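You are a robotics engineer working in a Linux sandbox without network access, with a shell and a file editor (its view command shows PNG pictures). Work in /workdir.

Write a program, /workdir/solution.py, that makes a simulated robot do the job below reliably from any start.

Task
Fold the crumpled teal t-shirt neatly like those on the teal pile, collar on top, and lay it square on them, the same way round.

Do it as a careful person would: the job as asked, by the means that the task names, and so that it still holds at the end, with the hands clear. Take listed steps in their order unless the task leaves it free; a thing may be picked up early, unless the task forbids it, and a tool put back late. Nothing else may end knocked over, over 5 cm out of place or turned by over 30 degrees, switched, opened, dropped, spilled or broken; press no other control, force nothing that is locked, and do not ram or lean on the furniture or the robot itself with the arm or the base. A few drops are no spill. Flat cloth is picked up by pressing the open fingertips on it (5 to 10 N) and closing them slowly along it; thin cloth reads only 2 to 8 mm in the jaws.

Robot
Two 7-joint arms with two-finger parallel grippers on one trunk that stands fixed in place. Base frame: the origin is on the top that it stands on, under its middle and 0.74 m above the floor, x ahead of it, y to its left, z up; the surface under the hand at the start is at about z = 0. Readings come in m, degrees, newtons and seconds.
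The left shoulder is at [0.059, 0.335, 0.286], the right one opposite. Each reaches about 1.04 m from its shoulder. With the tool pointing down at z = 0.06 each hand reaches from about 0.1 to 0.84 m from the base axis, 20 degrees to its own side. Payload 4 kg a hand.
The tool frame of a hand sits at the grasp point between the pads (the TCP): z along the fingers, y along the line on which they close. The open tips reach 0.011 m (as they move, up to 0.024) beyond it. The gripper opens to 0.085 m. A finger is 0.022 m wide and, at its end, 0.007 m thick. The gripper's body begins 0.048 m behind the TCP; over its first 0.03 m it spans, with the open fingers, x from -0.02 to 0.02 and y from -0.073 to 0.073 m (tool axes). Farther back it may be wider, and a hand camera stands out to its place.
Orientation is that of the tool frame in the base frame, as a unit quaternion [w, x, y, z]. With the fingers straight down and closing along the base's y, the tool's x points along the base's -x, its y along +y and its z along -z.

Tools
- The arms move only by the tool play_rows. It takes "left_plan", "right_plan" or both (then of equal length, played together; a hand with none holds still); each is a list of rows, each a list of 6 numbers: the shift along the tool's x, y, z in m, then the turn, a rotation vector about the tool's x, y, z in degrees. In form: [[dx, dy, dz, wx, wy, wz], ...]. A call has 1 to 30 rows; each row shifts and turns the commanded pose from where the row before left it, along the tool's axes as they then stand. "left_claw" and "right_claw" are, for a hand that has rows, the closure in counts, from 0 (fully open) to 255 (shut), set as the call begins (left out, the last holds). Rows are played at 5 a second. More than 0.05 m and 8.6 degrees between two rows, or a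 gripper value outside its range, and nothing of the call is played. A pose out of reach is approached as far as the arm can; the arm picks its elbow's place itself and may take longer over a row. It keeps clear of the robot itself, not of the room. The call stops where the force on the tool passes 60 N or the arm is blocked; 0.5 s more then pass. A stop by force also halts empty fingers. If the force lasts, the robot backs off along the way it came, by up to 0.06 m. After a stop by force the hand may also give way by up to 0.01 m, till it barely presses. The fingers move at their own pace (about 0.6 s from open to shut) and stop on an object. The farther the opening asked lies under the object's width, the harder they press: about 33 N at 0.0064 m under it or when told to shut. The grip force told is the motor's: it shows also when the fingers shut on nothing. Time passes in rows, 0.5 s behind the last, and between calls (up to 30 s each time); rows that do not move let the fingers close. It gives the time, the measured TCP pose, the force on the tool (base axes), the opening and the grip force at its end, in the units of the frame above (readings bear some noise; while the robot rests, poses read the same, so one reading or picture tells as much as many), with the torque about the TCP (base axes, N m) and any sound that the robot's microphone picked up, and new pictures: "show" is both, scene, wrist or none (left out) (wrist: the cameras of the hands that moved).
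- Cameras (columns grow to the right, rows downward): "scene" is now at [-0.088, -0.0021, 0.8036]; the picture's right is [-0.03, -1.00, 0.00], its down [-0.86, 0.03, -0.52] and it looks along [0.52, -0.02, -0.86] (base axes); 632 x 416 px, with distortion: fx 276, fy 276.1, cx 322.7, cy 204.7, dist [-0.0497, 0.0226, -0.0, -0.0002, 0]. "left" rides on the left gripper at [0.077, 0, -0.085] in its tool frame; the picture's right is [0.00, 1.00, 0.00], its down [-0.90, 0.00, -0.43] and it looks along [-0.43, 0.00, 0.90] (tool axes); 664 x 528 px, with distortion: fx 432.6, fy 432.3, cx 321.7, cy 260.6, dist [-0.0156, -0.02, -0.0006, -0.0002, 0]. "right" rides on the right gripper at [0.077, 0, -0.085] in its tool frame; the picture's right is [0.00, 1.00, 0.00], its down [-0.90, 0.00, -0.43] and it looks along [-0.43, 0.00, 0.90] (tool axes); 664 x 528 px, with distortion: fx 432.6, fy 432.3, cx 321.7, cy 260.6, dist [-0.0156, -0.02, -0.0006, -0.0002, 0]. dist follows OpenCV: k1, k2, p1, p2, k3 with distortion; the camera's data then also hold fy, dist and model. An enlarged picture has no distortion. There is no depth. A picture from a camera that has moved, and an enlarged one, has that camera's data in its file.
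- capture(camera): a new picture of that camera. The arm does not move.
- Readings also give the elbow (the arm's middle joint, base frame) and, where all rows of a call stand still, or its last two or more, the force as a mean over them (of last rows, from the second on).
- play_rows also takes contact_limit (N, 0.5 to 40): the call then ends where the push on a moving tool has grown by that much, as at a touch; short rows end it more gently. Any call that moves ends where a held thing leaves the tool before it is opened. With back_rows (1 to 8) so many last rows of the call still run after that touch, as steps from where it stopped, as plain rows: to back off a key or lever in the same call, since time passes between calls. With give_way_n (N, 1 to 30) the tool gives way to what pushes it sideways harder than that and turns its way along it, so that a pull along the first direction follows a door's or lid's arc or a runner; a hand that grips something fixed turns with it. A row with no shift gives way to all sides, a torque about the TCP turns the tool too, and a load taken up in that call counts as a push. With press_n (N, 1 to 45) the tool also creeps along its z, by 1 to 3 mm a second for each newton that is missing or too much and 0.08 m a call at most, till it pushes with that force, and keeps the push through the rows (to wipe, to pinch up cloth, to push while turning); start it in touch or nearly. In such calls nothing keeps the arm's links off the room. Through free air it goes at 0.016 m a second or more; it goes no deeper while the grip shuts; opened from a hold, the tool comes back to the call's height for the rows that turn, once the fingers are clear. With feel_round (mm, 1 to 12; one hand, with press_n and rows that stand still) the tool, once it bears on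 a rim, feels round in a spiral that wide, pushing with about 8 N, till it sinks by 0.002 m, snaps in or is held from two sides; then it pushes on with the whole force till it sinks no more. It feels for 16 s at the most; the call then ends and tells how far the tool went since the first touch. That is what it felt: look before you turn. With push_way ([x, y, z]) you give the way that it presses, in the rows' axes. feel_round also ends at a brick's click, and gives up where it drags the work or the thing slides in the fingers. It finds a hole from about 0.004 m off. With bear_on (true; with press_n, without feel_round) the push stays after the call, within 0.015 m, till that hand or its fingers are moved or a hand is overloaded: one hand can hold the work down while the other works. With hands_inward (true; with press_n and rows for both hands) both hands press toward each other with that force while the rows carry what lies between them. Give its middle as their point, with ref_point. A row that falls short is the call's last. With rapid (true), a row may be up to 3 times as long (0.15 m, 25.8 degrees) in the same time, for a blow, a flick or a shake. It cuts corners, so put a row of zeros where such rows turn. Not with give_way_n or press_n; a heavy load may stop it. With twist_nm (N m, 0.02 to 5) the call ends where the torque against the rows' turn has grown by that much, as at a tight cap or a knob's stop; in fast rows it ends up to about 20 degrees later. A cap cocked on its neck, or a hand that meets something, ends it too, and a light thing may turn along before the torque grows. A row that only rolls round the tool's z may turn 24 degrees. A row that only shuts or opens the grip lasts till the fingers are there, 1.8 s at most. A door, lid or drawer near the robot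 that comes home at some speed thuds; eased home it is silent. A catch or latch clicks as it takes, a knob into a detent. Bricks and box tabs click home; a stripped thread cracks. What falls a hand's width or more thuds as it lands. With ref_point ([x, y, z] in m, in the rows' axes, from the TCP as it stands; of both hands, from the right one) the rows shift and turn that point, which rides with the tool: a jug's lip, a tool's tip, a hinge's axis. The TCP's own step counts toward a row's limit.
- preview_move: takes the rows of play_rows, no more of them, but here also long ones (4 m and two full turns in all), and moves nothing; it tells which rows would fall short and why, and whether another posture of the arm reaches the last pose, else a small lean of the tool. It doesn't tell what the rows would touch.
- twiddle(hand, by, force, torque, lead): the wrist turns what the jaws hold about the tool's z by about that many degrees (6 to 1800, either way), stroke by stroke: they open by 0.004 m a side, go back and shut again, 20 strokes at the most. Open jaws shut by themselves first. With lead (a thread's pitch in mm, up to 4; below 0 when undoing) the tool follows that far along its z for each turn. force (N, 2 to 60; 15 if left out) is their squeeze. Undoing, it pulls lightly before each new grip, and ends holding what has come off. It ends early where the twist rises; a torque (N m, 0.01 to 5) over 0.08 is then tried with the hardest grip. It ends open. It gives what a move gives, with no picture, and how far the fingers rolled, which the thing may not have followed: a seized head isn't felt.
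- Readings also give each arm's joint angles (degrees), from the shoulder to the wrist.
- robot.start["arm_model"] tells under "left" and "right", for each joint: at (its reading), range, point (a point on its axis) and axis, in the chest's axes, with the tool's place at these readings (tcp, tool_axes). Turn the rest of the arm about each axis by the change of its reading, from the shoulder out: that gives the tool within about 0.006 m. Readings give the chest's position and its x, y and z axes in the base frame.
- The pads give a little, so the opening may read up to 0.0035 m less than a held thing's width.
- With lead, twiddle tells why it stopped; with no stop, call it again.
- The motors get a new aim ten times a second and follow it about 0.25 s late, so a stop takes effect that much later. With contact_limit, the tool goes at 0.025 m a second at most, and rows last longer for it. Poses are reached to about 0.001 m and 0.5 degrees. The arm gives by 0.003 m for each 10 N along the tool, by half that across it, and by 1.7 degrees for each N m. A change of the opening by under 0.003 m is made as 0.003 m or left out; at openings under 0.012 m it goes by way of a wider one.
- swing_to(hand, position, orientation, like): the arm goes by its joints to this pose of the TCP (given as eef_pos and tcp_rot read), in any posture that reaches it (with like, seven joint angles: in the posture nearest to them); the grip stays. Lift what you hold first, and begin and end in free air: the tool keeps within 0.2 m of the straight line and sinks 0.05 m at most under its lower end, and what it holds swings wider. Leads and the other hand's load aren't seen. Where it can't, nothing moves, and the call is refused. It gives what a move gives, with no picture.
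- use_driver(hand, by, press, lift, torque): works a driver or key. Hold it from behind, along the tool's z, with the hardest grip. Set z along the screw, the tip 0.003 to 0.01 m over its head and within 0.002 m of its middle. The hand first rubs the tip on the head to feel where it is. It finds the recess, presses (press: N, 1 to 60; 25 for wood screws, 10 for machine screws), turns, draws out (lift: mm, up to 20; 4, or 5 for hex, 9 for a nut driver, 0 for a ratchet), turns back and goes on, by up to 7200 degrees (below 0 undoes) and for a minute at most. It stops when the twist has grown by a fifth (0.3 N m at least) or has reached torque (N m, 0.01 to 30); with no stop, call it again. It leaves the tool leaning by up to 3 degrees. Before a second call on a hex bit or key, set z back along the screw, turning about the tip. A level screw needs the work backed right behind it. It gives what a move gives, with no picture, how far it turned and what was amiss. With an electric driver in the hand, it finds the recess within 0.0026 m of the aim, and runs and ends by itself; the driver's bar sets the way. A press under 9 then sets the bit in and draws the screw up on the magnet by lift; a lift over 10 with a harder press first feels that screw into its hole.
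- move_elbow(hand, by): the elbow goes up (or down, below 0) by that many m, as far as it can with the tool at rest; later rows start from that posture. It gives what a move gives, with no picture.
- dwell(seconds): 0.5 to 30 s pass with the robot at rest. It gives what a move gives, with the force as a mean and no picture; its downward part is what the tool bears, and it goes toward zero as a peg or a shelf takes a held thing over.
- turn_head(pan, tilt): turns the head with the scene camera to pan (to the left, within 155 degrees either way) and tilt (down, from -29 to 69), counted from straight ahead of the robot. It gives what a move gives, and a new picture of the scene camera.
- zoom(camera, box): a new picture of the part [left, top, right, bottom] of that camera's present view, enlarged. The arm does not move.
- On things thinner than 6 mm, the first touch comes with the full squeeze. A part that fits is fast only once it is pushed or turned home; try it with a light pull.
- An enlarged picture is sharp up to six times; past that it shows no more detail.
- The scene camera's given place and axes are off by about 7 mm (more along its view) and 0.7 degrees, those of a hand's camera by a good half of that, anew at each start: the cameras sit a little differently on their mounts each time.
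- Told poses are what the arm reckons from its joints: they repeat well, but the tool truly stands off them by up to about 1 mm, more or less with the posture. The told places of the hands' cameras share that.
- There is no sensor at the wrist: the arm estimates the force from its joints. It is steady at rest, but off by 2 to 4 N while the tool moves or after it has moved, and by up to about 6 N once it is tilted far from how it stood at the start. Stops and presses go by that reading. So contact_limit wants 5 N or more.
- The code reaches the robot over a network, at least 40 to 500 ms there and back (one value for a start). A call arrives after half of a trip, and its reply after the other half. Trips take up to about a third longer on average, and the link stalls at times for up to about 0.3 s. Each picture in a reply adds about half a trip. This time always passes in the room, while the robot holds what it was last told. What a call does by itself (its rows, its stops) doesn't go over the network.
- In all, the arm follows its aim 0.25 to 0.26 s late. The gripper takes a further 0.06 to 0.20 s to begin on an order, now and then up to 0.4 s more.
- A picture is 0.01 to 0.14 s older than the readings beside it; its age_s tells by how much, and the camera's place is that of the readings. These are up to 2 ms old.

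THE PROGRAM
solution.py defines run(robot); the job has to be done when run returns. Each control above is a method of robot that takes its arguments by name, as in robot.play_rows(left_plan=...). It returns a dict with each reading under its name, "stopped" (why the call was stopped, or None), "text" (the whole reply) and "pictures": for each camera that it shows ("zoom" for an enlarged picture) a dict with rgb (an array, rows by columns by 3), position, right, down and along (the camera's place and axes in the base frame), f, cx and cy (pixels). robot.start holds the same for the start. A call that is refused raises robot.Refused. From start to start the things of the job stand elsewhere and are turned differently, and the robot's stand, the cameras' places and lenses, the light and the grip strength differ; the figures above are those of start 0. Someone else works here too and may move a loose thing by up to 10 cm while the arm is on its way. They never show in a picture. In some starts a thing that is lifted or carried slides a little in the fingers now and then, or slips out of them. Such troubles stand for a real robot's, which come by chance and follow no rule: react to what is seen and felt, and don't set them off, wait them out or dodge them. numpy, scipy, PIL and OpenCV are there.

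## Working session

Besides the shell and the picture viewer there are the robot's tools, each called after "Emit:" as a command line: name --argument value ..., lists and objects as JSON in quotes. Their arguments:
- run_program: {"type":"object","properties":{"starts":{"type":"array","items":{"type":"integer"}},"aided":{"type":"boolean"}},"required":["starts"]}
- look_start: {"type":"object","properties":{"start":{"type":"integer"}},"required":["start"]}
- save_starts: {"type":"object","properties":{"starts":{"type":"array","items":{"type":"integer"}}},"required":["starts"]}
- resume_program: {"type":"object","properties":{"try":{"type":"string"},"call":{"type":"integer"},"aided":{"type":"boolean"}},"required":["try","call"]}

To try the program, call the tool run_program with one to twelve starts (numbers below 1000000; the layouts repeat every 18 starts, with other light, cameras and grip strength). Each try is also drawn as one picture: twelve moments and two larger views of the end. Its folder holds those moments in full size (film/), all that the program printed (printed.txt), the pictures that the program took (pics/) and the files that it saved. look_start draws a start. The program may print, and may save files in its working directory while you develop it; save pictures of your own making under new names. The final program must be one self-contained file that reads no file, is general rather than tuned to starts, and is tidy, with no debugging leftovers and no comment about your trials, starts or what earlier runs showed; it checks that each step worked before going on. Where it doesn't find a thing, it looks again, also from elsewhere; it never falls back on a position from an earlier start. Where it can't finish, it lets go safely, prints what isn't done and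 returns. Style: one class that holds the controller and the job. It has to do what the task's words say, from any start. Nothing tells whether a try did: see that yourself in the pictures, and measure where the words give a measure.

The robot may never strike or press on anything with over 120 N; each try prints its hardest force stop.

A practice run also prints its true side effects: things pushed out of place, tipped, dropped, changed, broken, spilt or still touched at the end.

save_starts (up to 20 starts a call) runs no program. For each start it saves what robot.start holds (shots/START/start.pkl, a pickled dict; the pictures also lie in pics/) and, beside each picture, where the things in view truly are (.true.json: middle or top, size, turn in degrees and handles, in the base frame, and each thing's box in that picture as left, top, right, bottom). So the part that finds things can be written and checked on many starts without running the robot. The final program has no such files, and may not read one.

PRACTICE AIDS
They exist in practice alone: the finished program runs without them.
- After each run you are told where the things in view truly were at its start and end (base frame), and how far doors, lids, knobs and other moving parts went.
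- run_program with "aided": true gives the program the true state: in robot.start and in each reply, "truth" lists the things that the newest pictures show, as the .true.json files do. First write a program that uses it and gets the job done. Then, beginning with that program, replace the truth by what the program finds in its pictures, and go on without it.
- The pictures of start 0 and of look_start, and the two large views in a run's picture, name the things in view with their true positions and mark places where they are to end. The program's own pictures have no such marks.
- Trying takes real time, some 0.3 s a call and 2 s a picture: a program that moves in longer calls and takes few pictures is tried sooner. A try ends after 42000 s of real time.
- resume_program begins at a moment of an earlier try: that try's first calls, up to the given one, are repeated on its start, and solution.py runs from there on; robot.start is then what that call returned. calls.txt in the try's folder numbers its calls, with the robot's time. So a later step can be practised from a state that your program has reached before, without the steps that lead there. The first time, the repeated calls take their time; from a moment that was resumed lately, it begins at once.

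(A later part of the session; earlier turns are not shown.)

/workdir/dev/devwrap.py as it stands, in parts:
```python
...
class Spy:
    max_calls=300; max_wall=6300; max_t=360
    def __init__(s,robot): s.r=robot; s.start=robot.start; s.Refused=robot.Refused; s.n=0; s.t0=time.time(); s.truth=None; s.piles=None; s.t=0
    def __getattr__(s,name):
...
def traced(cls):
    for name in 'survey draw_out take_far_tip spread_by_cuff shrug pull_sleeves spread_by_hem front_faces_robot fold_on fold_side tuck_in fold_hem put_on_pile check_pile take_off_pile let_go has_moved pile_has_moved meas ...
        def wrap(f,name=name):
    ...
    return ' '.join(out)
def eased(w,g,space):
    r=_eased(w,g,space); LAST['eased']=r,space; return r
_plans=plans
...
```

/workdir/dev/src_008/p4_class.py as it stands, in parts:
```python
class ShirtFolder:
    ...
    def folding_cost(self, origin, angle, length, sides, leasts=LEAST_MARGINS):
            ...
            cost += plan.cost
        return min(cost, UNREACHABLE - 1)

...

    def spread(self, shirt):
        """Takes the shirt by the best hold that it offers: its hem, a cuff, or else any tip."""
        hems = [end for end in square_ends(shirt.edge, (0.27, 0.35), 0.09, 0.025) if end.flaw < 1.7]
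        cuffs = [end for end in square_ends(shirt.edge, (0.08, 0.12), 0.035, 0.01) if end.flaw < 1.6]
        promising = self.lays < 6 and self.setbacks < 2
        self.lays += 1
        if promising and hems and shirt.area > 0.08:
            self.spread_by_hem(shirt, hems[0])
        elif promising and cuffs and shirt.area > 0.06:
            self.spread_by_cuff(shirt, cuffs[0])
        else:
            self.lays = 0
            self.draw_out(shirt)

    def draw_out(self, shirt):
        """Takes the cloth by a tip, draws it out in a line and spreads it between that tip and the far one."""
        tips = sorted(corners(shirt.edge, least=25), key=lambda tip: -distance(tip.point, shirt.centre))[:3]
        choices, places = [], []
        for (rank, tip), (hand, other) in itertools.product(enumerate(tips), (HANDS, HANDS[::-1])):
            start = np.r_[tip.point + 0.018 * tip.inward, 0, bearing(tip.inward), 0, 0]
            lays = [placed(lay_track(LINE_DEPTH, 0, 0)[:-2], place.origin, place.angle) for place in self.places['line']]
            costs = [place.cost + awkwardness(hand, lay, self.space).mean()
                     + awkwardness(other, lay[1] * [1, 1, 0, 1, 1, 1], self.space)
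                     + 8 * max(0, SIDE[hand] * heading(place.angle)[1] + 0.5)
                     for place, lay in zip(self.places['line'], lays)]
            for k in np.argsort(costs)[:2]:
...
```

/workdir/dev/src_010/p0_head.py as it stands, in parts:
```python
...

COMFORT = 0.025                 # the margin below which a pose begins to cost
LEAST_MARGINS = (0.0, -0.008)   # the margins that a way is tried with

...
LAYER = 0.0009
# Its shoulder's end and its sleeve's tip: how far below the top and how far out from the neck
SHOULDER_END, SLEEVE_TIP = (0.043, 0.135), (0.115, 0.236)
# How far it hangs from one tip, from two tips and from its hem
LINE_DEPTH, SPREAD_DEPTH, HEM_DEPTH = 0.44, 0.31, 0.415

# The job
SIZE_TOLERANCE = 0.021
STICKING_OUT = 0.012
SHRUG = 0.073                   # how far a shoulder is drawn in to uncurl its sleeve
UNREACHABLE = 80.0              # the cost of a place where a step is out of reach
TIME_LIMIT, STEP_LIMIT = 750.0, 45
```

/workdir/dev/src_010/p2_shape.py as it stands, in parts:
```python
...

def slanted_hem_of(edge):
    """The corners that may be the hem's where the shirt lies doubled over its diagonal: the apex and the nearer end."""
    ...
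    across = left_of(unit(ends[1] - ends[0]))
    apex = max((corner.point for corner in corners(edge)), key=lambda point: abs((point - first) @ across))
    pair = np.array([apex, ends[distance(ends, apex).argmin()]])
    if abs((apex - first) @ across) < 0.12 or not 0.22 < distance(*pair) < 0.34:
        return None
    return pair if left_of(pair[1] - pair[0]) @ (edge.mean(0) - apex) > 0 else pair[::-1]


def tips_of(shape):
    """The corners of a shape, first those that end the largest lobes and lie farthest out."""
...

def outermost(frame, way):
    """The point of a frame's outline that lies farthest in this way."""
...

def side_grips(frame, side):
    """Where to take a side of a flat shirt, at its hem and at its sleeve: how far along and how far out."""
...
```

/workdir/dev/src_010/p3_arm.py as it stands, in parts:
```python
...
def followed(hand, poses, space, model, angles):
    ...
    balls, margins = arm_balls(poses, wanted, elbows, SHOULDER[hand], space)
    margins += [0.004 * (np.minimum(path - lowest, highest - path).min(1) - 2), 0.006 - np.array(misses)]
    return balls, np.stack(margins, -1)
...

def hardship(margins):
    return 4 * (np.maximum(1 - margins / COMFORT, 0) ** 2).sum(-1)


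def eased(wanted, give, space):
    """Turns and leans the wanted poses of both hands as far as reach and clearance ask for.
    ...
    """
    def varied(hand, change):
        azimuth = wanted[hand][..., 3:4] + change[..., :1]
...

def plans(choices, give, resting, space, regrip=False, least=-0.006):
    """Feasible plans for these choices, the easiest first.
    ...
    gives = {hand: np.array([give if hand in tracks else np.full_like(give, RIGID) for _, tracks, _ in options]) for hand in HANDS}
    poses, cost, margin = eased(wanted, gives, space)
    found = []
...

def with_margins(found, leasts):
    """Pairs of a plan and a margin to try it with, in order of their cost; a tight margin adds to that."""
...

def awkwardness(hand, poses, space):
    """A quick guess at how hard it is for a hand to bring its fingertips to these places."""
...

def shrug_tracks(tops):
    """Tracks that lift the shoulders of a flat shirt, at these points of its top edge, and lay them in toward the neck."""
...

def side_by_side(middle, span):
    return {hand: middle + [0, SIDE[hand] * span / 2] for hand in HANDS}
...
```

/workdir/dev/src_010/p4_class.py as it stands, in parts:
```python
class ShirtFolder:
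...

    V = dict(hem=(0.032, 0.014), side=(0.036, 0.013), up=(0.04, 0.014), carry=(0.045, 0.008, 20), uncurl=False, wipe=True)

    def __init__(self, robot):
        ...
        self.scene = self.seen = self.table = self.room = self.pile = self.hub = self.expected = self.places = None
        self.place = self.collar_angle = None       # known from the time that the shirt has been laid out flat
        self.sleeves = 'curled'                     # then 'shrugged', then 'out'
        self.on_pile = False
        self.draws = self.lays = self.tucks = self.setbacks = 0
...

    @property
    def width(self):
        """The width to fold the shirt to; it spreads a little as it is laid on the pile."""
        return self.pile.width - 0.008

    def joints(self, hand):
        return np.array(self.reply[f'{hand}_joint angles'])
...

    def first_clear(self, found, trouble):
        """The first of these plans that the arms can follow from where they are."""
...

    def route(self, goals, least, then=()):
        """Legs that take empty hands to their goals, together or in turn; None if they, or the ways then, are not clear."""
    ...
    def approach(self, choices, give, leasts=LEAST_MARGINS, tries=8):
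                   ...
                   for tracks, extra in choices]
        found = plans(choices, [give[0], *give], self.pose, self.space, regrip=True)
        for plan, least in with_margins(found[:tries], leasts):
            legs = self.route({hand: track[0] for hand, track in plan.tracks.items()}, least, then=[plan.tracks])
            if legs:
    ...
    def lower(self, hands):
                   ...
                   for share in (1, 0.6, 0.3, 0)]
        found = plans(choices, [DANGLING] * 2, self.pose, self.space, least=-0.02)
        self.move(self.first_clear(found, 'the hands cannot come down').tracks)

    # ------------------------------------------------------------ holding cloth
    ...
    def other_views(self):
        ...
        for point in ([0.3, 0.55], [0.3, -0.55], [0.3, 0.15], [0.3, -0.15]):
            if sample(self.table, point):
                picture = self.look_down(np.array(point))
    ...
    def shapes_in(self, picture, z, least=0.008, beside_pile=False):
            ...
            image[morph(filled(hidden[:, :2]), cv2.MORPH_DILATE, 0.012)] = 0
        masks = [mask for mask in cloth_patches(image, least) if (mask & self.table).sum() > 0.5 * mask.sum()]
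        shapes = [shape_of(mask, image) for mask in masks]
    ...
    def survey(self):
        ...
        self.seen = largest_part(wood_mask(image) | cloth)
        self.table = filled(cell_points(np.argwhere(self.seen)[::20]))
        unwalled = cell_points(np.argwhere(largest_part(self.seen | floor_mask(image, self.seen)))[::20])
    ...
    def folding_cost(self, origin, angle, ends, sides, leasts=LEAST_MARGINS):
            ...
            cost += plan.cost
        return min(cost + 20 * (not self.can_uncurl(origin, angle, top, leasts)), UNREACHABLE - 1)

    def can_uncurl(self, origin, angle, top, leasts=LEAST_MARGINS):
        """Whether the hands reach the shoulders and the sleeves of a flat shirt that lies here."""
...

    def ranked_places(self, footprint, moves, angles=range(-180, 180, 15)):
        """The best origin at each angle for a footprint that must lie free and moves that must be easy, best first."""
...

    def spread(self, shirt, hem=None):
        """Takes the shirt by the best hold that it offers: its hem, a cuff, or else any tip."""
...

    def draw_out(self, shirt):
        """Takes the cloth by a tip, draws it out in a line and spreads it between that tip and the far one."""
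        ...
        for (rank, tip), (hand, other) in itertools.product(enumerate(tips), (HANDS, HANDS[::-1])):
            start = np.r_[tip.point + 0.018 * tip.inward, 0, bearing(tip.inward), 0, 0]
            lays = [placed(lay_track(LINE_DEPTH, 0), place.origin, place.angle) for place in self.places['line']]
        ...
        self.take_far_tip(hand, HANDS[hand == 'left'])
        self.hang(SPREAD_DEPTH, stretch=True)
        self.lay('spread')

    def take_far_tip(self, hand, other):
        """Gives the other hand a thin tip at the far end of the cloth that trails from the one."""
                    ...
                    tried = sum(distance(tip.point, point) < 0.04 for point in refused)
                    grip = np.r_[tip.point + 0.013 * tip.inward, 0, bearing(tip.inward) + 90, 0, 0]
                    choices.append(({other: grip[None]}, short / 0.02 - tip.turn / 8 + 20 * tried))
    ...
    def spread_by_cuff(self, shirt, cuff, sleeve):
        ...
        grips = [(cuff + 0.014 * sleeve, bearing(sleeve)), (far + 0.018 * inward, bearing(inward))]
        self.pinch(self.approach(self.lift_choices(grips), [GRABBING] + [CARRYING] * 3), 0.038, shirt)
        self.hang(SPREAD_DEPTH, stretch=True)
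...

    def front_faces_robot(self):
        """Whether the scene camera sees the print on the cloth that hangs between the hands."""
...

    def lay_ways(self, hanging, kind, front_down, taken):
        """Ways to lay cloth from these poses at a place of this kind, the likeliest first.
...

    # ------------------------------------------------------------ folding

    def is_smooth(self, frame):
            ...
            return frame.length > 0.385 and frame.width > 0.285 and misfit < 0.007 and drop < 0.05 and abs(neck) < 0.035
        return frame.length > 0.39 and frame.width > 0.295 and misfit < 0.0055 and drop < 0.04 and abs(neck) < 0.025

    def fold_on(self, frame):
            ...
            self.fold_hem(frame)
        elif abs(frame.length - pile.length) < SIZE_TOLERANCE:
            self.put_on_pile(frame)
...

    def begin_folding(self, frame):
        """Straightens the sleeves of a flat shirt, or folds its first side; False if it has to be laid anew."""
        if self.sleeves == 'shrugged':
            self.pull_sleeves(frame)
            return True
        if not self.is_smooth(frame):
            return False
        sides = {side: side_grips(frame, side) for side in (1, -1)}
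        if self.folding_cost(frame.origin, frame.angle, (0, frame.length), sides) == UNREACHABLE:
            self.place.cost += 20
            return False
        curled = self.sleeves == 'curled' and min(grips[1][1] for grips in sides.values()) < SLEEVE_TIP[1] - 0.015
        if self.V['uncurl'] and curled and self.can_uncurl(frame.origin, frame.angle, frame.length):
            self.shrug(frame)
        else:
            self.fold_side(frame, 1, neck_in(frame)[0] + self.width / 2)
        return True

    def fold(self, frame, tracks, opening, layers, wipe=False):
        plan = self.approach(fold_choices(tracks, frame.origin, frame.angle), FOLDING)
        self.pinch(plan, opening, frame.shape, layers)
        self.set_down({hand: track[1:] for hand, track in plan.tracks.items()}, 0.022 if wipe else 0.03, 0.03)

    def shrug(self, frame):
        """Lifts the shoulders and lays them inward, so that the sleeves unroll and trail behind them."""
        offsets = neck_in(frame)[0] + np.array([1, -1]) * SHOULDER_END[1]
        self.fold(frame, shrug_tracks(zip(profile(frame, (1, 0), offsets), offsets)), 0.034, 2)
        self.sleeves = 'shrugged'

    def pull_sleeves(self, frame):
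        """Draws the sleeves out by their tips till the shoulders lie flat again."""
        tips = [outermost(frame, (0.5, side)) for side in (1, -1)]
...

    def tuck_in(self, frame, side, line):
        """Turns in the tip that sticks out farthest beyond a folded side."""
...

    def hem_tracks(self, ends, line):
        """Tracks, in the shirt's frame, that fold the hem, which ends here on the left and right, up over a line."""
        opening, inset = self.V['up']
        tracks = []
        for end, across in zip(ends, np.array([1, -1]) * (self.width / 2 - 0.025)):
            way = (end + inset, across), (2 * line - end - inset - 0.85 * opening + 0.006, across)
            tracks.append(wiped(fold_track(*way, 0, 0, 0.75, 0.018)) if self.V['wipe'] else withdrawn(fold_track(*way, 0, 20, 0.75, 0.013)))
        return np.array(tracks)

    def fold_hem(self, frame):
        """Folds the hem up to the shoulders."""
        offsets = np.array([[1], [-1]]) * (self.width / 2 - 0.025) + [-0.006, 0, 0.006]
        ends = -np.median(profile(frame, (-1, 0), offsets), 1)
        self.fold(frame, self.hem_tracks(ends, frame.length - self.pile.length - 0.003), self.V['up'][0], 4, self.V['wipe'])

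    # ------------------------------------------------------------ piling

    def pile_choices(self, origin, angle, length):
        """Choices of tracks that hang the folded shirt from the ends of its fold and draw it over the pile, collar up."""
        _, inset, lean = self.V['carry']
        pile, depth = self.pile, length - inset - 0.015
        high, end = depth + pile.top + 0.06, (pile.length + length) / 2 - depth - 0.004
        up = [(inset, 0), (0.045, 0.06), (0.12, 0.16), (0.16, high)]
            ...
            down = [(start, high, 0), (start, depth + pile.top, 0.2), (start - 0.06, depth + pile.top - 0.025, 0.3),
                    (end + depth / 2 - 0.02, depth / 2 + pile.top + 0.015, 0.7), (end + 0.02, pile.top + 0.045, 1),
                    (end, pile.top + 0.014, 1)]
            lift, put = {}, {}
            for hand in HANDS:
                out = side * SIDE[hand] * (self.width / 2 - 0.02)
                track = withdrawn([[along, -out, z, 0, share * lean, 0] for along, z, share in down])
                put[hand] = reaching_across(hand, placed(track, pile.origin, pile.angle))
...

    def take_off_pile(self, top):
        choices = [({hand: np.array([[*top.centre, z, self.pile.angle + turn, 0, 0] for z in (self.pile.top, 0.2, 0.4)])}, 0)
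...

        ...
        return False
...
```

```bash
cd /workdir/dev; cat ed.py; cat bench.py state.py; cat > e.py <<'E'
from ed import *
# ---- head
sub(H,"""COMFORT = 0.025                 # the margin below which a pose begins to cost
""","""COMFORTS = (0.025, 0.05)        # the margins below which a pose begins to cost, in a first and a second planning
""")
sub(H,"""# Its shoulder's end and its sleeve's tip: how far below the top and how far out from the neck
SHOULDER_END, SLEEVE_TIP = (0.043, 0.135), (0.115, 0.236)
""","")
sub(H,"""SHRUG = 0.073                   # how far a shoulder is drawn in to uncurl its sleeve
""","")
sub(H,"""TIME_LIMIT, STEP_LIMIT = 750.0, 45""","""LAST_RESTART = 680.0            # the time after which a shirt that lies askew is left on the pile
TIME_LIMIT, STEP_LIMIT = 950.0, 60""")
sub(H,"""# The job
""","""# Pinches at an edge: the opening of the jaws and how far inside the edge their middle is
HEM_PINCH, SIDE_PINCH, STRIP_PINCH = (0.028, 0.008), (0.028, 0.007), (0.032, 0.008)

# The job
""")
# ---- shape
sub(S,"""def tips_of(shape):""",'''def clear_of_print(shape, hem):
    """Whether the print, if it shows, lies as far from the line through these corners as it should from the hem."""
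    return shape.printed < 0.0001 or abs((shape.marks.mean(0) - hem[0]) @ left_of(unit(hem[1] - hem[0]))) > 0.13


def tips_of(shape):''')
between(S,"def outermost(","def side_grips(","")
# ---- arm
sub(A,"margins += [0.004 * (np.minimum(path - lowest","margins += [0.002 * (np.minimum(path - lowest")
sub(A,"""def hardship(margins):
    return 4 * (np.maximum(1 - margins / COMFORT, 0) ** 2).sum(-1)


def eased(wanted, give, space):""","""def eased(wanted, give, space, comfort):""")
sub(A,'''    def varied(hand, change):''','''    def hardship(margins):
        return 4 * (np.maximum(1 - margins / comfort, 0) ** 2).sum(-1)

    def varied(hand, change):''')
sub(A,"def plans(choices, give, resting, space, regrip=False, least=-0.006):","def plans(choices, give, resting, space, comfort=COMFORTS[0], regrip=False, least=-0.006):")
sub(A,"eased(wanted, gives, space)","eased(wanted, gives, space, comfort)")
between(A,"def with_margins(","def awkwardness(","")
between(A,"def shrug_tracks(","def side_by_side(","")
# ---- class
between(C,"    V = dict(","    def __init__","    V = dict(carry=(0.045, 0.008, 20), put=(0.02, 0.024, 0.025, 0.015))\n\n")
sub(C,"""        self.sleeves = 'curled'                     # then 'shrugged', then 'out'
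""","")
sub(C,"return self.pile.width - 0.008","return self.pile.width - 0.013")
between(C,"    def first_clear(","    def route(",'''    def candidates(self, choices, give, leasts=LEAST_MARGINS, tries=None, **options):
        """Pairs of a plan for these choices and a margin to try it with, in order; a tight margin adds to the cost."""
        for comfort in COMFORTS:
            found = plans(choices, give, self.pose, self.space, comfort, **options)[:tries]
            yield from sorted(itertools.product(found, leasts), key=lambda pair: pair[0].cost - 3000 * pair[1])

    def first_clear(self, choices, give, trouble, **options):
        """The easiest plan for these choices that the arms can follow from where they are."""
        for plan, least in self.candidates(choices, give, **options):
            if self.is_clear([plan.tracks], least):
                return plan
        raise RuntimeError(trouble)

''')
sub(C,"""        found = plans(choices, [give[0], *give], self.pose, self.space, regrip=True)
        for plan, least in with_margins(found[:tries], leasts):
""","""        for plan, least in self.candidates(choices, [give[0], *give], leasts, tries, regrip=True):
""")
sub(C,"""        found = plans(choices, [DANGLING] * 2, self.pose, self.space, least=-0.02)
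        self.move(self.first_clear(found, 'the hands cannot come down').tracks)
""","""        self.move(self.first_clear(choices, [DANGLING] * 2, 'the hands cannot come down', least=-0.02).tracks)
""")
sub(C,"""            if sample(self.table, point):""","""            if sample(self.table, point) > 0:""")
sub(C,"if (mask & self.table).sum() > 0.5 * mask.sum()]","if np.median(self.table[mask]) > 0]")
sub(C,"self.table = filled(cell_points(np.argwhere(self.seen)[::20]))","self.table = depth_in(filled(cell_points(np.argwhere(self.seen)[::20])))")
sub(C,"return min(cost + 20 * (not self.can_uncurl(origin, angle, top, leasts)), UNREACHABLE - 1)","return min(cost, UNREACHABLE - 1)")
between(C,"    def can_uncurl(","    def ranked_places(","")
between(C,"    def spread(self","    def draw_out(",'''    def spread(self, shirt):
        """Takes the shirt by the best hold that it offers: its hem, a cuff, or else any tip."""
        hems, slanted = ([hem for hem in found if clear_of_print(shirt, hem)]
                         for found in (hems_of(shirt.edge), slanted_hems_of(shirt.edge)))
        cuffs = cuffs_of(shirt.edge)
        promising = self.lays < 6 and self.setbacks < 2 and shirt.area > 0.055
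        self.lays += 1
        if promising and hems and shirt.area > 0.07:
            self.spread_by_hem(shirt, hems[0])
        elif promising and cuffs:
            self.spread_by_cuff(shirt, *cuffs[0])
        elif promising and slanted and self.lays < 3:
            self.spread_by_hem(shirt, slanted[0])
        else:
            self.lays = 0
            self.draw_out(shirt)

    def over_table(self, shirt, point):
        """The point, or the nearest one of the shirt that has the table under it."""
        if sample(self.table, point) > 0.006:
            return point
        firm = cell_points(np.argwhere(morph(shirt.mask, cv2.MORPH_ERODE, 0.008) & (self.table > 0.008)))
        return firm[distance(firm, point).argmin()]

''')
sub(S,"def slanted_hem_of(edge):","def slanted_hems_of(edge):")
sub(S,"""        return None
    return pair if left_of(pair[1] - pair[0]) @ (edge.mean(0) - apex) > 0 else pair[::-1]""","""        return []
    return [pair if left_of(pair[1] - pair[0]) @ (edge.mean(0) - apex) > 0 else pair[::-1]]""")
sub(S,"apex = max((corner.point for corner in corners(edge)), key=lambda point: abs((point - first) @ across))","apex = max([first] + [corner.point for corner in corners(edge)], key=lambda point: abs((point - first) @ across))")
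sub(C,"start = np.r_[tip.point + 0.018 * tip.inward, 0,","start = np.r_[self.over_table(shirt, tip.point + 0.018 * tip.inward), 0,")
sub(C,"grip = np.r_[tip.point + 0.013 * tip.inward, 0,","grip = np.r_[self.over_table(line, tip.point + 0.013 * tip.inward), 0,")
sub(C,"""        self.hang(SPREAD_DEPTH, stretch=True)
        self.lay('spread')

    def take_far_tip""","""        lifts = self.lifts(self.pose, SPREAD_DEPTH)
        self.carry(self.first_clear(lifts, [CARRYING] * 5, 'the hands cannot lift the cloth', least=-0.012).tracks)
        self.stretch()
        self.lay('spread')

    def take_far_tip""")
between(C,"        self.pinch(self.approach(self.lift_choices(grips)","    def front_faces_robot",'''        plan = self.approach(self.lift_choices(shirt, grips, SPREAD_DEPTH), [GRABBING] + [CARRYING] * 5, tries=12)
        self.pinch(plan, 0.038, shirt)
        self.carry({hand: track[1:] for hand, track in plan.tracks.items()})
        self.stretch()
        self.lay('spread')

    def spread_by_hem(self, shirt, hem):
        """Holds the shirt up by these corners of its hem and lays it out flat on its front."""
        opening, inset = HEM_PINCH
        across = unit(hem[1] - hem[0])
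        grips = [(corner + inset * left_of(across) + 0.014 * sign * across, bearing(across) + 90)
                 for corner, sign in zip(hem, (1, -1))]
        lifts, whole, give = self.lift_choices(shirt, grips, HEM_DEPTH), [], [PINCHING] + [CARRYING] * 5
        for lift, cost in lifts[:2]:
            side = np.sign((lift['right'][0, :2] - lift['left'][0, :2]) @ across)
            hanging = {hand: track[-1] for hand, track in lift.items()}
            for way in self.lay_ways(hanging, 'flat', -side if shirt.printed > 0.0002 else side)[:10]:
                whole.append(({hand: np.vstack([lift[hand], way.tracks[hand]]) for hand in HANDS}, cost + way.cost))
        plan = self.approach(whole, give + LAYING, tries=24) or self.approach(lifts, give, tries=12)
        self.pinch(plan, opening, shirt)
        self.carry({hand: track[1:len(give)] for hand, track in plan.tracks.items()})
        self.place = self.lay('flat')
        self.collar_angle, self.tucks = self.place.angle, 0

    def lifts(self, start, depth):
        """Choices of tracks from these poses to where the hands hold cloth up, side by side over the free table."""
        line, high = start['left'][:2] - start['right'][:2], depth + 0.05
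        span, heights = min(np.linalg.norm(line), 0.4), [0.1, 0.2, high / 2 + 0.13, high, high]
        return [(swing_tracks(start, side_by_side(self.hub + [ahead, 0], span), heights),
                 40 * ahead + (wrapped(bearing(line) - 90) / 90) ** 2) for ahead in (0, 0.04, 0.08)]

    def lift_choices(self, shirt, grips, depth):
        """The lifts from two (point, closing angle) grips, by either hand, with the grips as their first poses."""
        starts = either_way([np.r_[self.over_table(shirt, point), 0, closing + 90, 0, 0] for point, closing in grips])
        return [({hand: np.vstack([start[hand], tracks[hand]]) for hand in HANDS}, cost)
                for lifts in zip(*(self.lifts(start, depth) for start in starts))
                for start, (tracks, cost) in zip(starts, lifts)]

    def stretch(self):
        """Moves the hands apart till the cloth between them is taut."""
        slack = 0.5 - distance(self.pose['left'][:2], self.pose['right'][:2])
        apart = {hand: [self.pose[hand] + [0, SIDE[hand] * slack / 2, 0, 0, 0, 0]] for hand in HANDS}
        self.move(apart, 0.01, contact_limit=5)
        self.check_hold()

''')
between(C,"    def lay_ways(","    # ------------------------------------------------------------ folding",'''    def lay_ways(self, hanging, kind, front_down):
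        """Ways to lay cloth from these poses at a place of this kind, the likeliest first.

        front_down is the side of a place (1 left, -1 right) that the left hand is on when the front comes to lie below.
        """
        depth, lean, slack = (HEM_DEPTH, 25, -0.005) if kind == 'flat' else (SPREAD_DEPTH, 0, 0.012)
        span, ways = distance(hanging['left'][:2], hanging['right'][:2]) - slack, []
        for place, side in itertools.product(self.places[kind], (1, -1)):
            lays = {hand: placed(withdrawn(lay_track(depth, side * SIDE[hand] * span / 2, lean)), place.origin, place.angle)
                    for hand in HANDS}
            heights = np.linspace(hanging['left'][2], depth + 0.04, 4)
            swing = swing_tracks(hanging, {hand: lays[hand][0] for hand in HANDS}, heights)
            for hand in HANDS:
                lays[hand][:, 3] = swing[hand][-1, 3]
            ways.append(SimpleNamespace(tracks={hand: np.vstack([swing[hand][1:-1], lays[hand]]) for hand in HANDS},
                                        cost=place.cost + (100 if kind == 'flat' else 12) * (side != front_down),
                                        place=place, turn=wrapped(place.angle - 90 + 90 * side),
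                                        middle=spot([depth / 2, 0], place.origin, place.angle)))
        return sorted(ways, key=lambda way: way.cost + (way.turn / 65) ** 4)

    def lay(self, kind):
        """Lays the hanging cloth, front down if it can be done, at a place of this kind, and returns the place."""
        ways = self.lay_ways(self.pose, kind, 1 if self.front_faces_robot() else -1)[:32]
        plan = self.first_clear([(way.tracks, way.cost) for way in ways], LAYING, 'there is no place to lay the cloth')
        self.expected = ways[plan.choice].middle
        self.set_down(plan.tracks, 0.035)
        return ways[plan.choice].place

''')
sub(C,"return frame.length > 0.39 and frame.width > 0.295 and misfit < 0.0055 and drop < 0.04 and abs(neck) < 0.025","return frame.length > 0.41 and frame.width > 0.303 and misfit < 0.0055 and drop < 0.04 and abs(neck) < 0.015")
sub(C,"elif abs(frame.length - pile.length) < SIZE_TOLERANCE:","elif abs(frame.length - self.length) < SIZE_TOLERANCE:")
sub(C,'''    def joints(self, hand):''','''    @property
    def length(self):
        """The length to fold the shirt to; it too grows a little."""
        return self.pile.length - 0.01

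    def joints(self, hand):''')
between(C,"    def begin_folding(","    def tuck_in(",'''    def begin_folding(self, frame):
        """Folds the first side of a flat shirt; False if it has to be laid anew."""
        if not self.is_smooth(frame):
            return False
        sides = {side: side_grips(frame, side) for side in (1, -1)}
        if self.folding_cost(frame.origin, frame.angle, (0, frame.length), sides) == UNREACHABLE:
            self.place.cost += 20
            return False
        self.fold_side(frame, 1, neck_in(frame)[0] + self.width / 2)
        return True

    def fold(self, frame, tracks, opening, layers):
        plan = self.approach(fold_choices(tracks, frame.origin, frame.angle), FOLDING)
        self.pinch(plan, opening, frame.shape, layers)
        self.set_down({hand: track[1:] for hand, track in plan.tracks.items()}, 0.022, 0.03)

    def side_tracks(self, points, side, line):
        """Tracks, in the shirt's frame, that fold these (along, out) points of a side in over the line that far out."""
        (hem, sleeve), (opening, inset) = points, SIDE_PINCH

        def track(along, out, inset, lean):
            end = 2 * line - out + inset + 0.85 * opening - 0.003
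            return fold_track((along, side * (out - inset)), (along, side * end), 90, lean, 0.7, 0.008)

        return np.array([wiped(track(*hem, inset, 0)), withdrawn(track(*sleeve, 0.013, 30))])

    def fold_side(self, frame, side, line):
        """Folds a side in by its hem and its sleeve."""
        self.fold(frame, self.side_tracks(side_grips(frame, side), side, line), SIDE_PINCH[0], 2)

''')
between(C,"    def hem_tracks(","    # ------------------------------------------------------------ piling",'''    def hem_tracks(self, ends, line):
        """Tracks, in the shirt's frame, that fold the hem, which ends here on the left and right, up over a line."""
        opening, inset = STRIP_PINCH
        return np.array([wiped(fold_track((end + inset, across), (2 * line - end - inset - 0.85 * opening + 0.006, across),
                                          0, 0, 0.75, 0.018))
                         for end, across in zip(ends, np.array([1, -1]) * (self.width / 2 - 0.022))])

    def fold_hem(self, frame):
        """Folds the hem up to the shoulders."""
        offsets = np.array([[1], [-1]]) * (self.width / 2 - 0.022) + [-0.006, 0, 0.006]
        ends = -np.median(profile(frame, (-1, 0), offsets), 1)
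        self.fold(frame, self.hem_tracks(ends, frame.length - self.length - 0.01), STRIP_PINCH[0], 4)

''')
sub(C,"""        _, inset, lean = self.V['carry']
""","""        _, inset, lean = self.V['carry']
        low, _, onward, rise = self.V['put']
""")
sub(C,"""(end + 0.02, pile.top + 0.045, 1),
                    (end, pile.top + 0.014, 1)]""","""(end + 0.02, pile.top + 0.045, 1),
                    (end, pile.top + low, 1), (end - onward, pile.top + low + rise, 1),
                    (end - onward - 0.005, pile.top + 0.11, 0.4)]""")
sub(C,"out = side * SIDE[hand] * (self.width / 2 - 0.02)","out = side * SIDE[hand] * (self.width / 2 - 0.018)")
sub(C,"track = withdrawn([[along, -out, z, 0, share * lean, 0] for along, z, share in down])","track = [[along, -out, z, 0, share * lean, 0] for along, z, share in down]")
between(C,"        self.collar_angle = None\n        self.carry({hand: track[1:4]","    def take_off_pile(",'''        self.collar_angle, self.on_pile = None, True
        self.carry({hand: track[1:4] for hand, track in plan.tracks.items()}, 0.035)
        self.carry({hand: track[4:8] for hand, track in plan.tracks.items()})
        self.set_down({hand: track[8:] for hand, track in plan.tracks.items()}, self.V['put'][1], 0.025)

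    def lies_square(self, top):
        """Whether the shape of what lies on the pile keeps to the pile's edges and shows the print in its place."""
        pile = self.pile
        edge, size = spot(top.edge - pile.origin, 0, -pile.angle), np.array([pile.length, pile.width])
        frame = SimpleNamespace(edge=edge, length=edge[:, 0].max())
        beyond = (abs(edge - [pile.length / 2, 0]) - size / 2).max()
        sticking_out = max(flank(frame, side)[1].max() - np.median(flank(frame, side)[1]) for side in (1, -1))
        if beyond > 0.022 or (np.ptp(edge, axis=0) - size).max() > 0.028 or sticking_out > 0.015:
            return False
        along, across = spot(top.marks.mean(0) - pile.mark, 0, -pile.angle) if top.printed > 0.0005 else (1, 1)
        return -0.015 < along < 0.04 and abs(across) < 0.028

    def check_pile(self):
        """The closing words if the job ends here; a shirt that lies askew is taken off again while there is time."""
        pile = self.pile
        picture = self.look_down(pile.centre)
        self.park()
        shapes = [shape for shape in self.shapes_in(picture, pile.top + 0.014) if distance(shape.centre, pile.centre) < 0.2]
        beside = self.shapes_in(self.zoom_round(self.hub, 0.7), 0.004, 0.015, beside_pile=True)
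        if beside or not shapes:
            self.on_pile = False
            return None
        top = min(shapes, key=lambda shape: distance(shape.centre, pile.centre))
        if self.lies_square(top):
            return 'The shirt lies folded on the pile.'
        if self.reply['t'] > LAST_RESTART:
            return 'Not done: the shirt is on the pile, but does not lie square on it.'
        self.take_off_pile(top)
        return None

''')
between(C,"    def advance(self):","def run(robot)",'''    def advance(self):
        """Looks how things lie and takes the step that is due; returns the closing words once the job has ended."""
        if self.places is None:
            self.survey()
        if self.on_pile:
            return self.check_pile()
        if self.pile_has_moved():
            self.find_pile([self.capture('scene')])
        shirt = self.find_shirt()
        if self.collar_angle is not None and self.setbacks >= 3:
            self.place.cost += 20
        elif self.collar_angle is not None:
            frame = squared_up(shirt, self.collar_angle)
            if abs(frame.width - self.width) < 0.035:
                frame = self.seen_from_above(frame)
            self.collar_angle = frame.angle
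            if self.fold_on(frame):
                return None
        self.collar_angle = None
        if self.reply['t'] > TIME_LIMIT:
            return 'Not done: the shirt is not folded and not on the pile.'
        self.spread(shirt)
        return None

    def work(self):
        troubles = (RuntimeError, ValueError, IndexError, self.robot.Refused)
        for _ in range(STEP_LIMIT):
            try:
                if words := self.advance():
                    print(words)
                    return
                self.setbacks = 0
            except troubles as trouble:
                print(f'Starting this step again: {trouble}')
                self.setbacks += 1
                with contextlib.suppress(*troubles):
                    self.let_go()
            if self.setbacks > 8:
                break
        print('Not done: the shirt was not seen to lie folded on the pile.')


''')
sub('dev/devwrap.py',"def eased(w,g,space):\n    r=_eased(w,g,space)","def eased(w,g,space,c):\n    r=_eased(w,g,space,c)")
sub('dev/devwrap.py'," shrug pull_sleeves "," ")
E
python3 e.py; grep -n "self.table\|COMFORT\|self.V\|with_margins\|outermost\|self.hang\|self.span" ../src/*.py
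```

```text
def sub(f,a,b):
    f='/workdir/'+f if '/' in f else '/workdir/src/'+f
    s=open(f).read(); assert s.count(a)==1,(f,a[:60],s.count(a)); open(f,'w').write(s.replace(a,b))
def between(f,a,z,b):
    f='/workdir/'+f if '/' in f else '/workdir/src/'+f
    s=open(f).read(); assert s.count(a)==1,(f,a[:60],s.count(a)); i=s.index(a); j=s.index(z,i); open(f,'w').write(s[:i]+b+s[j:])
H,V,S,A,C='p0_head.py','p1_vision.py','p2_shape.py','p3_arm.py','p4_class.py'
"""bench.py what layouts: planning feasibility"""
import sys,time,pickle,os,numpy as np
from state import get
from mock2 import SH,fr
what=sys.argv[1]
for l in map(int,sys.argv[2:]):
    ns,s=get(l); globals().update({k:v for k,v in ns.items() if not k.startswith('__') and k not in('time','os','sys','pickle','print')}); rng=np.random.default_rng(l); t=time.time()
    f=f'/tmp/places{l}.pkl'
    if 'p' in what or not os.path.exists(f): s.plan_places(); pickle.dump((s.places,s.hub),open(f,'wb'))
    s.places,s.hub=pickle.load(open(f,'rb')); out=[f'== {l} ({time.time()-t:.0f}s)']
    good=[p for p in sorted(s.places['flat'],key=lambda p:p.cost) if p.cost<80]
    out.append('  places '+' '.join(f'{p.angle}:{p.cost:.0f}' for p in good))
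    if 'v' in what: ns['LOG']=True; ns['DETAIL']=True
    if 'A' in what:
        r=[]
        for p in good[:5]:
            ok=0
            for _ in range(4):
                o=p.origin+rng.normal(size=2)*0.008; a=p.angle+rng.normal()*3
                ok+=s.folding_cost(o,a,(-0.014,0.414),{q:[(-0.003,0.157),(0.3,0.2)] for q in(1,-1)},LEAST_MARGINS)<80
            r.append(f'{p.angle}:{ok}')
        out.append('  fold/4 '+' '.join(r))
    class Done(Exception): pass
    def stop(plan,*a): raise Done(plan)
    s.pinch=stop
    if 'B' in what:
        r=[]
        for p in s.places['spread'][:3]:
            for up in (0,1):
                o=p.origin+rng.normal(size=2)*0.008; a=p.angle+rng.normal()*5
                hem=fr([[.285,-.15],[.285,.15]],o,a)
                if 'v' in what: print('B',p.angle,up)
                try: s.spread_by_hem(SimpleNamespace(printed=up),hem)
                except Done as e: plan=e.args[0]
                if not plan or len(plan.tracks['left'])<8: r.append(f'{p.angle}/{up}:{"lift" if plan else "NONE"}'); continue
                T=plan.tracks; m=(T['left']+T['right'])/2; r.append(f'{p.angle}/{up}:{bearing(m[-7,:2]-m[-3,:2]):.0f}({plan.cost:.0f})')
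        out.append('  hem '+' '.join(r))
    if 'F' in what:
        r=[]
        for p in good[:4]:
            for up in (0,1):
                o=p.origin+rng.normal(size=2)*0.008; a=p.angle+rng.normal()*3
                hem=fr([[-.014,.155],[-.014,-.155]],o,a)
                if 'v' in what: print('F',p.angle,up)
                try: s.spread_by_hem(SimpleNamespace(printed=up),hem)
                except Done as e: plan=e.args[0]
                if not plan or len(plan.tracks['left'])<8: r.append(f'{p.angle}/{up}:{"lift" if plan else "NONE"}'); continue
                T=plan.tracks; m=(T['left']+T['right'])/2; r.append(f'{p.angle}/{up}:{bearing(m[-7,:2]-m[-3,:2]):.0f}({plan.cost:.0f})')
        out.append('  relay '+' '.join(r))
    if 'C' in what:
        r=[]
        for p in s.places['spread'][:3]:
            for sg in (1,-1):
                o=p.origin+rng.normal(size=2)*0.008; a=p.angle+rng.normal()*5; P=fr(np.array(SH['diag'])*[1,sg],o,a)
                sh=shape_of(filled(P),np.zeros(SHAPE+(3,),np.uint8))
                if 'v' in what: print('C',p.angle,sg)
                try: s.spread_by_cuff(sh,(P[2]+P[3])/2,unit(P[4]-P[3]))
                except Done as e: plan=e.args[0]
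                r.append(f'{p.angle}/{sg}:{plan.cost:.0f}' if plan else f'{p.angle}/{sg}:NONE')
        out.append('  cuff '+' '.join(r))
    print('\n'.join(out)+f' [{time.time()-t:.0f}s]',flush=True)
"""get(layout) -> (ns, folder) surveyed on the mock (cached), without places"""
import pickle,os,sys,numpy as np
from mock2 import World,PILES
def get(l,ns=None):
    os.makedirs('/tmp/s_start0',exist_ok=True); os.chdir('/tmp/s_start0')
    if ns is None: ns={}; exec(compile(open('/workdir/solution.py').read(),'/workdir/solution.py','exec'),ns); ns['log']=lambda *a:ns['LOG'] and print(*a); ns['LOG']=False
    m=World(ns,l,0); s=ns['ShirtFolder'](ns['Spy'](m)); f=f'/tmp/state{l}.pkl'
    if not os.path.exists(f):
        s.plan_places=lambda:None; s.places={}; s.survey(); del s.plan_places
        d={k:v for k,v in vars(s).items() if k!='robot'}; pickle.dump(d,open(f,'wb'))
    vars(s).update(pickle.load(open(f,'rb'))); return ns,s
if __name__=='__main__':
    for l in map(int,sys.argv[1:]): get(l)
../src/p0_head.py:43:COMFORTS = (0.025, 0.05)        # the margins below which a pose begins to cost, in a first and a second planning
../src/p3_arm.py:155:def plans(choices, give, resting, space, comfort=COMFORTS[0], regrip=False, least=-0.006):
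../src/p4_class.py:18:        self.scene = self.seen = self.table = self.room = self.pile = self.hub = self.expected = self.places = None
../src/p4_class.py:84:        for comfort in COMFORTS:
../src/p4_class.py:247:            if sample(self.table, point) > 0:
../src/p4_class.py:260:        masks = [mask for mask in cloth_patches(image, least) if np.median(self.table[mask]) > 0]
../src/p4_class.py:336:        self.table = depth_in(filled(cell_points(np.argwhere(self.seen)[::20])))
../src/p4_class.py:471:        if sample(self.table, point) > 0.006:
../src/p4_class.py:473:        firm = cell_points(np.argwhere(morph(shirt.mask, cv2.MORPH_ERODE, 0.008) & (self.table > 0.008)))
../src/p4_class.py:707:        _, inset, lean = self.V['carry']
../src/p4_class.py:708:        low, _, onward, rise = self.V['put']
../src/p4_class.py:743:        self.pinch(plan, self.V['carry'][0], packet.shape, 8)
../src/p4_class.py:747:        self.set_down({hand: track[8:] for hand, track in plan.tracks.items()}, self.V['put'][1], 0.025)
```

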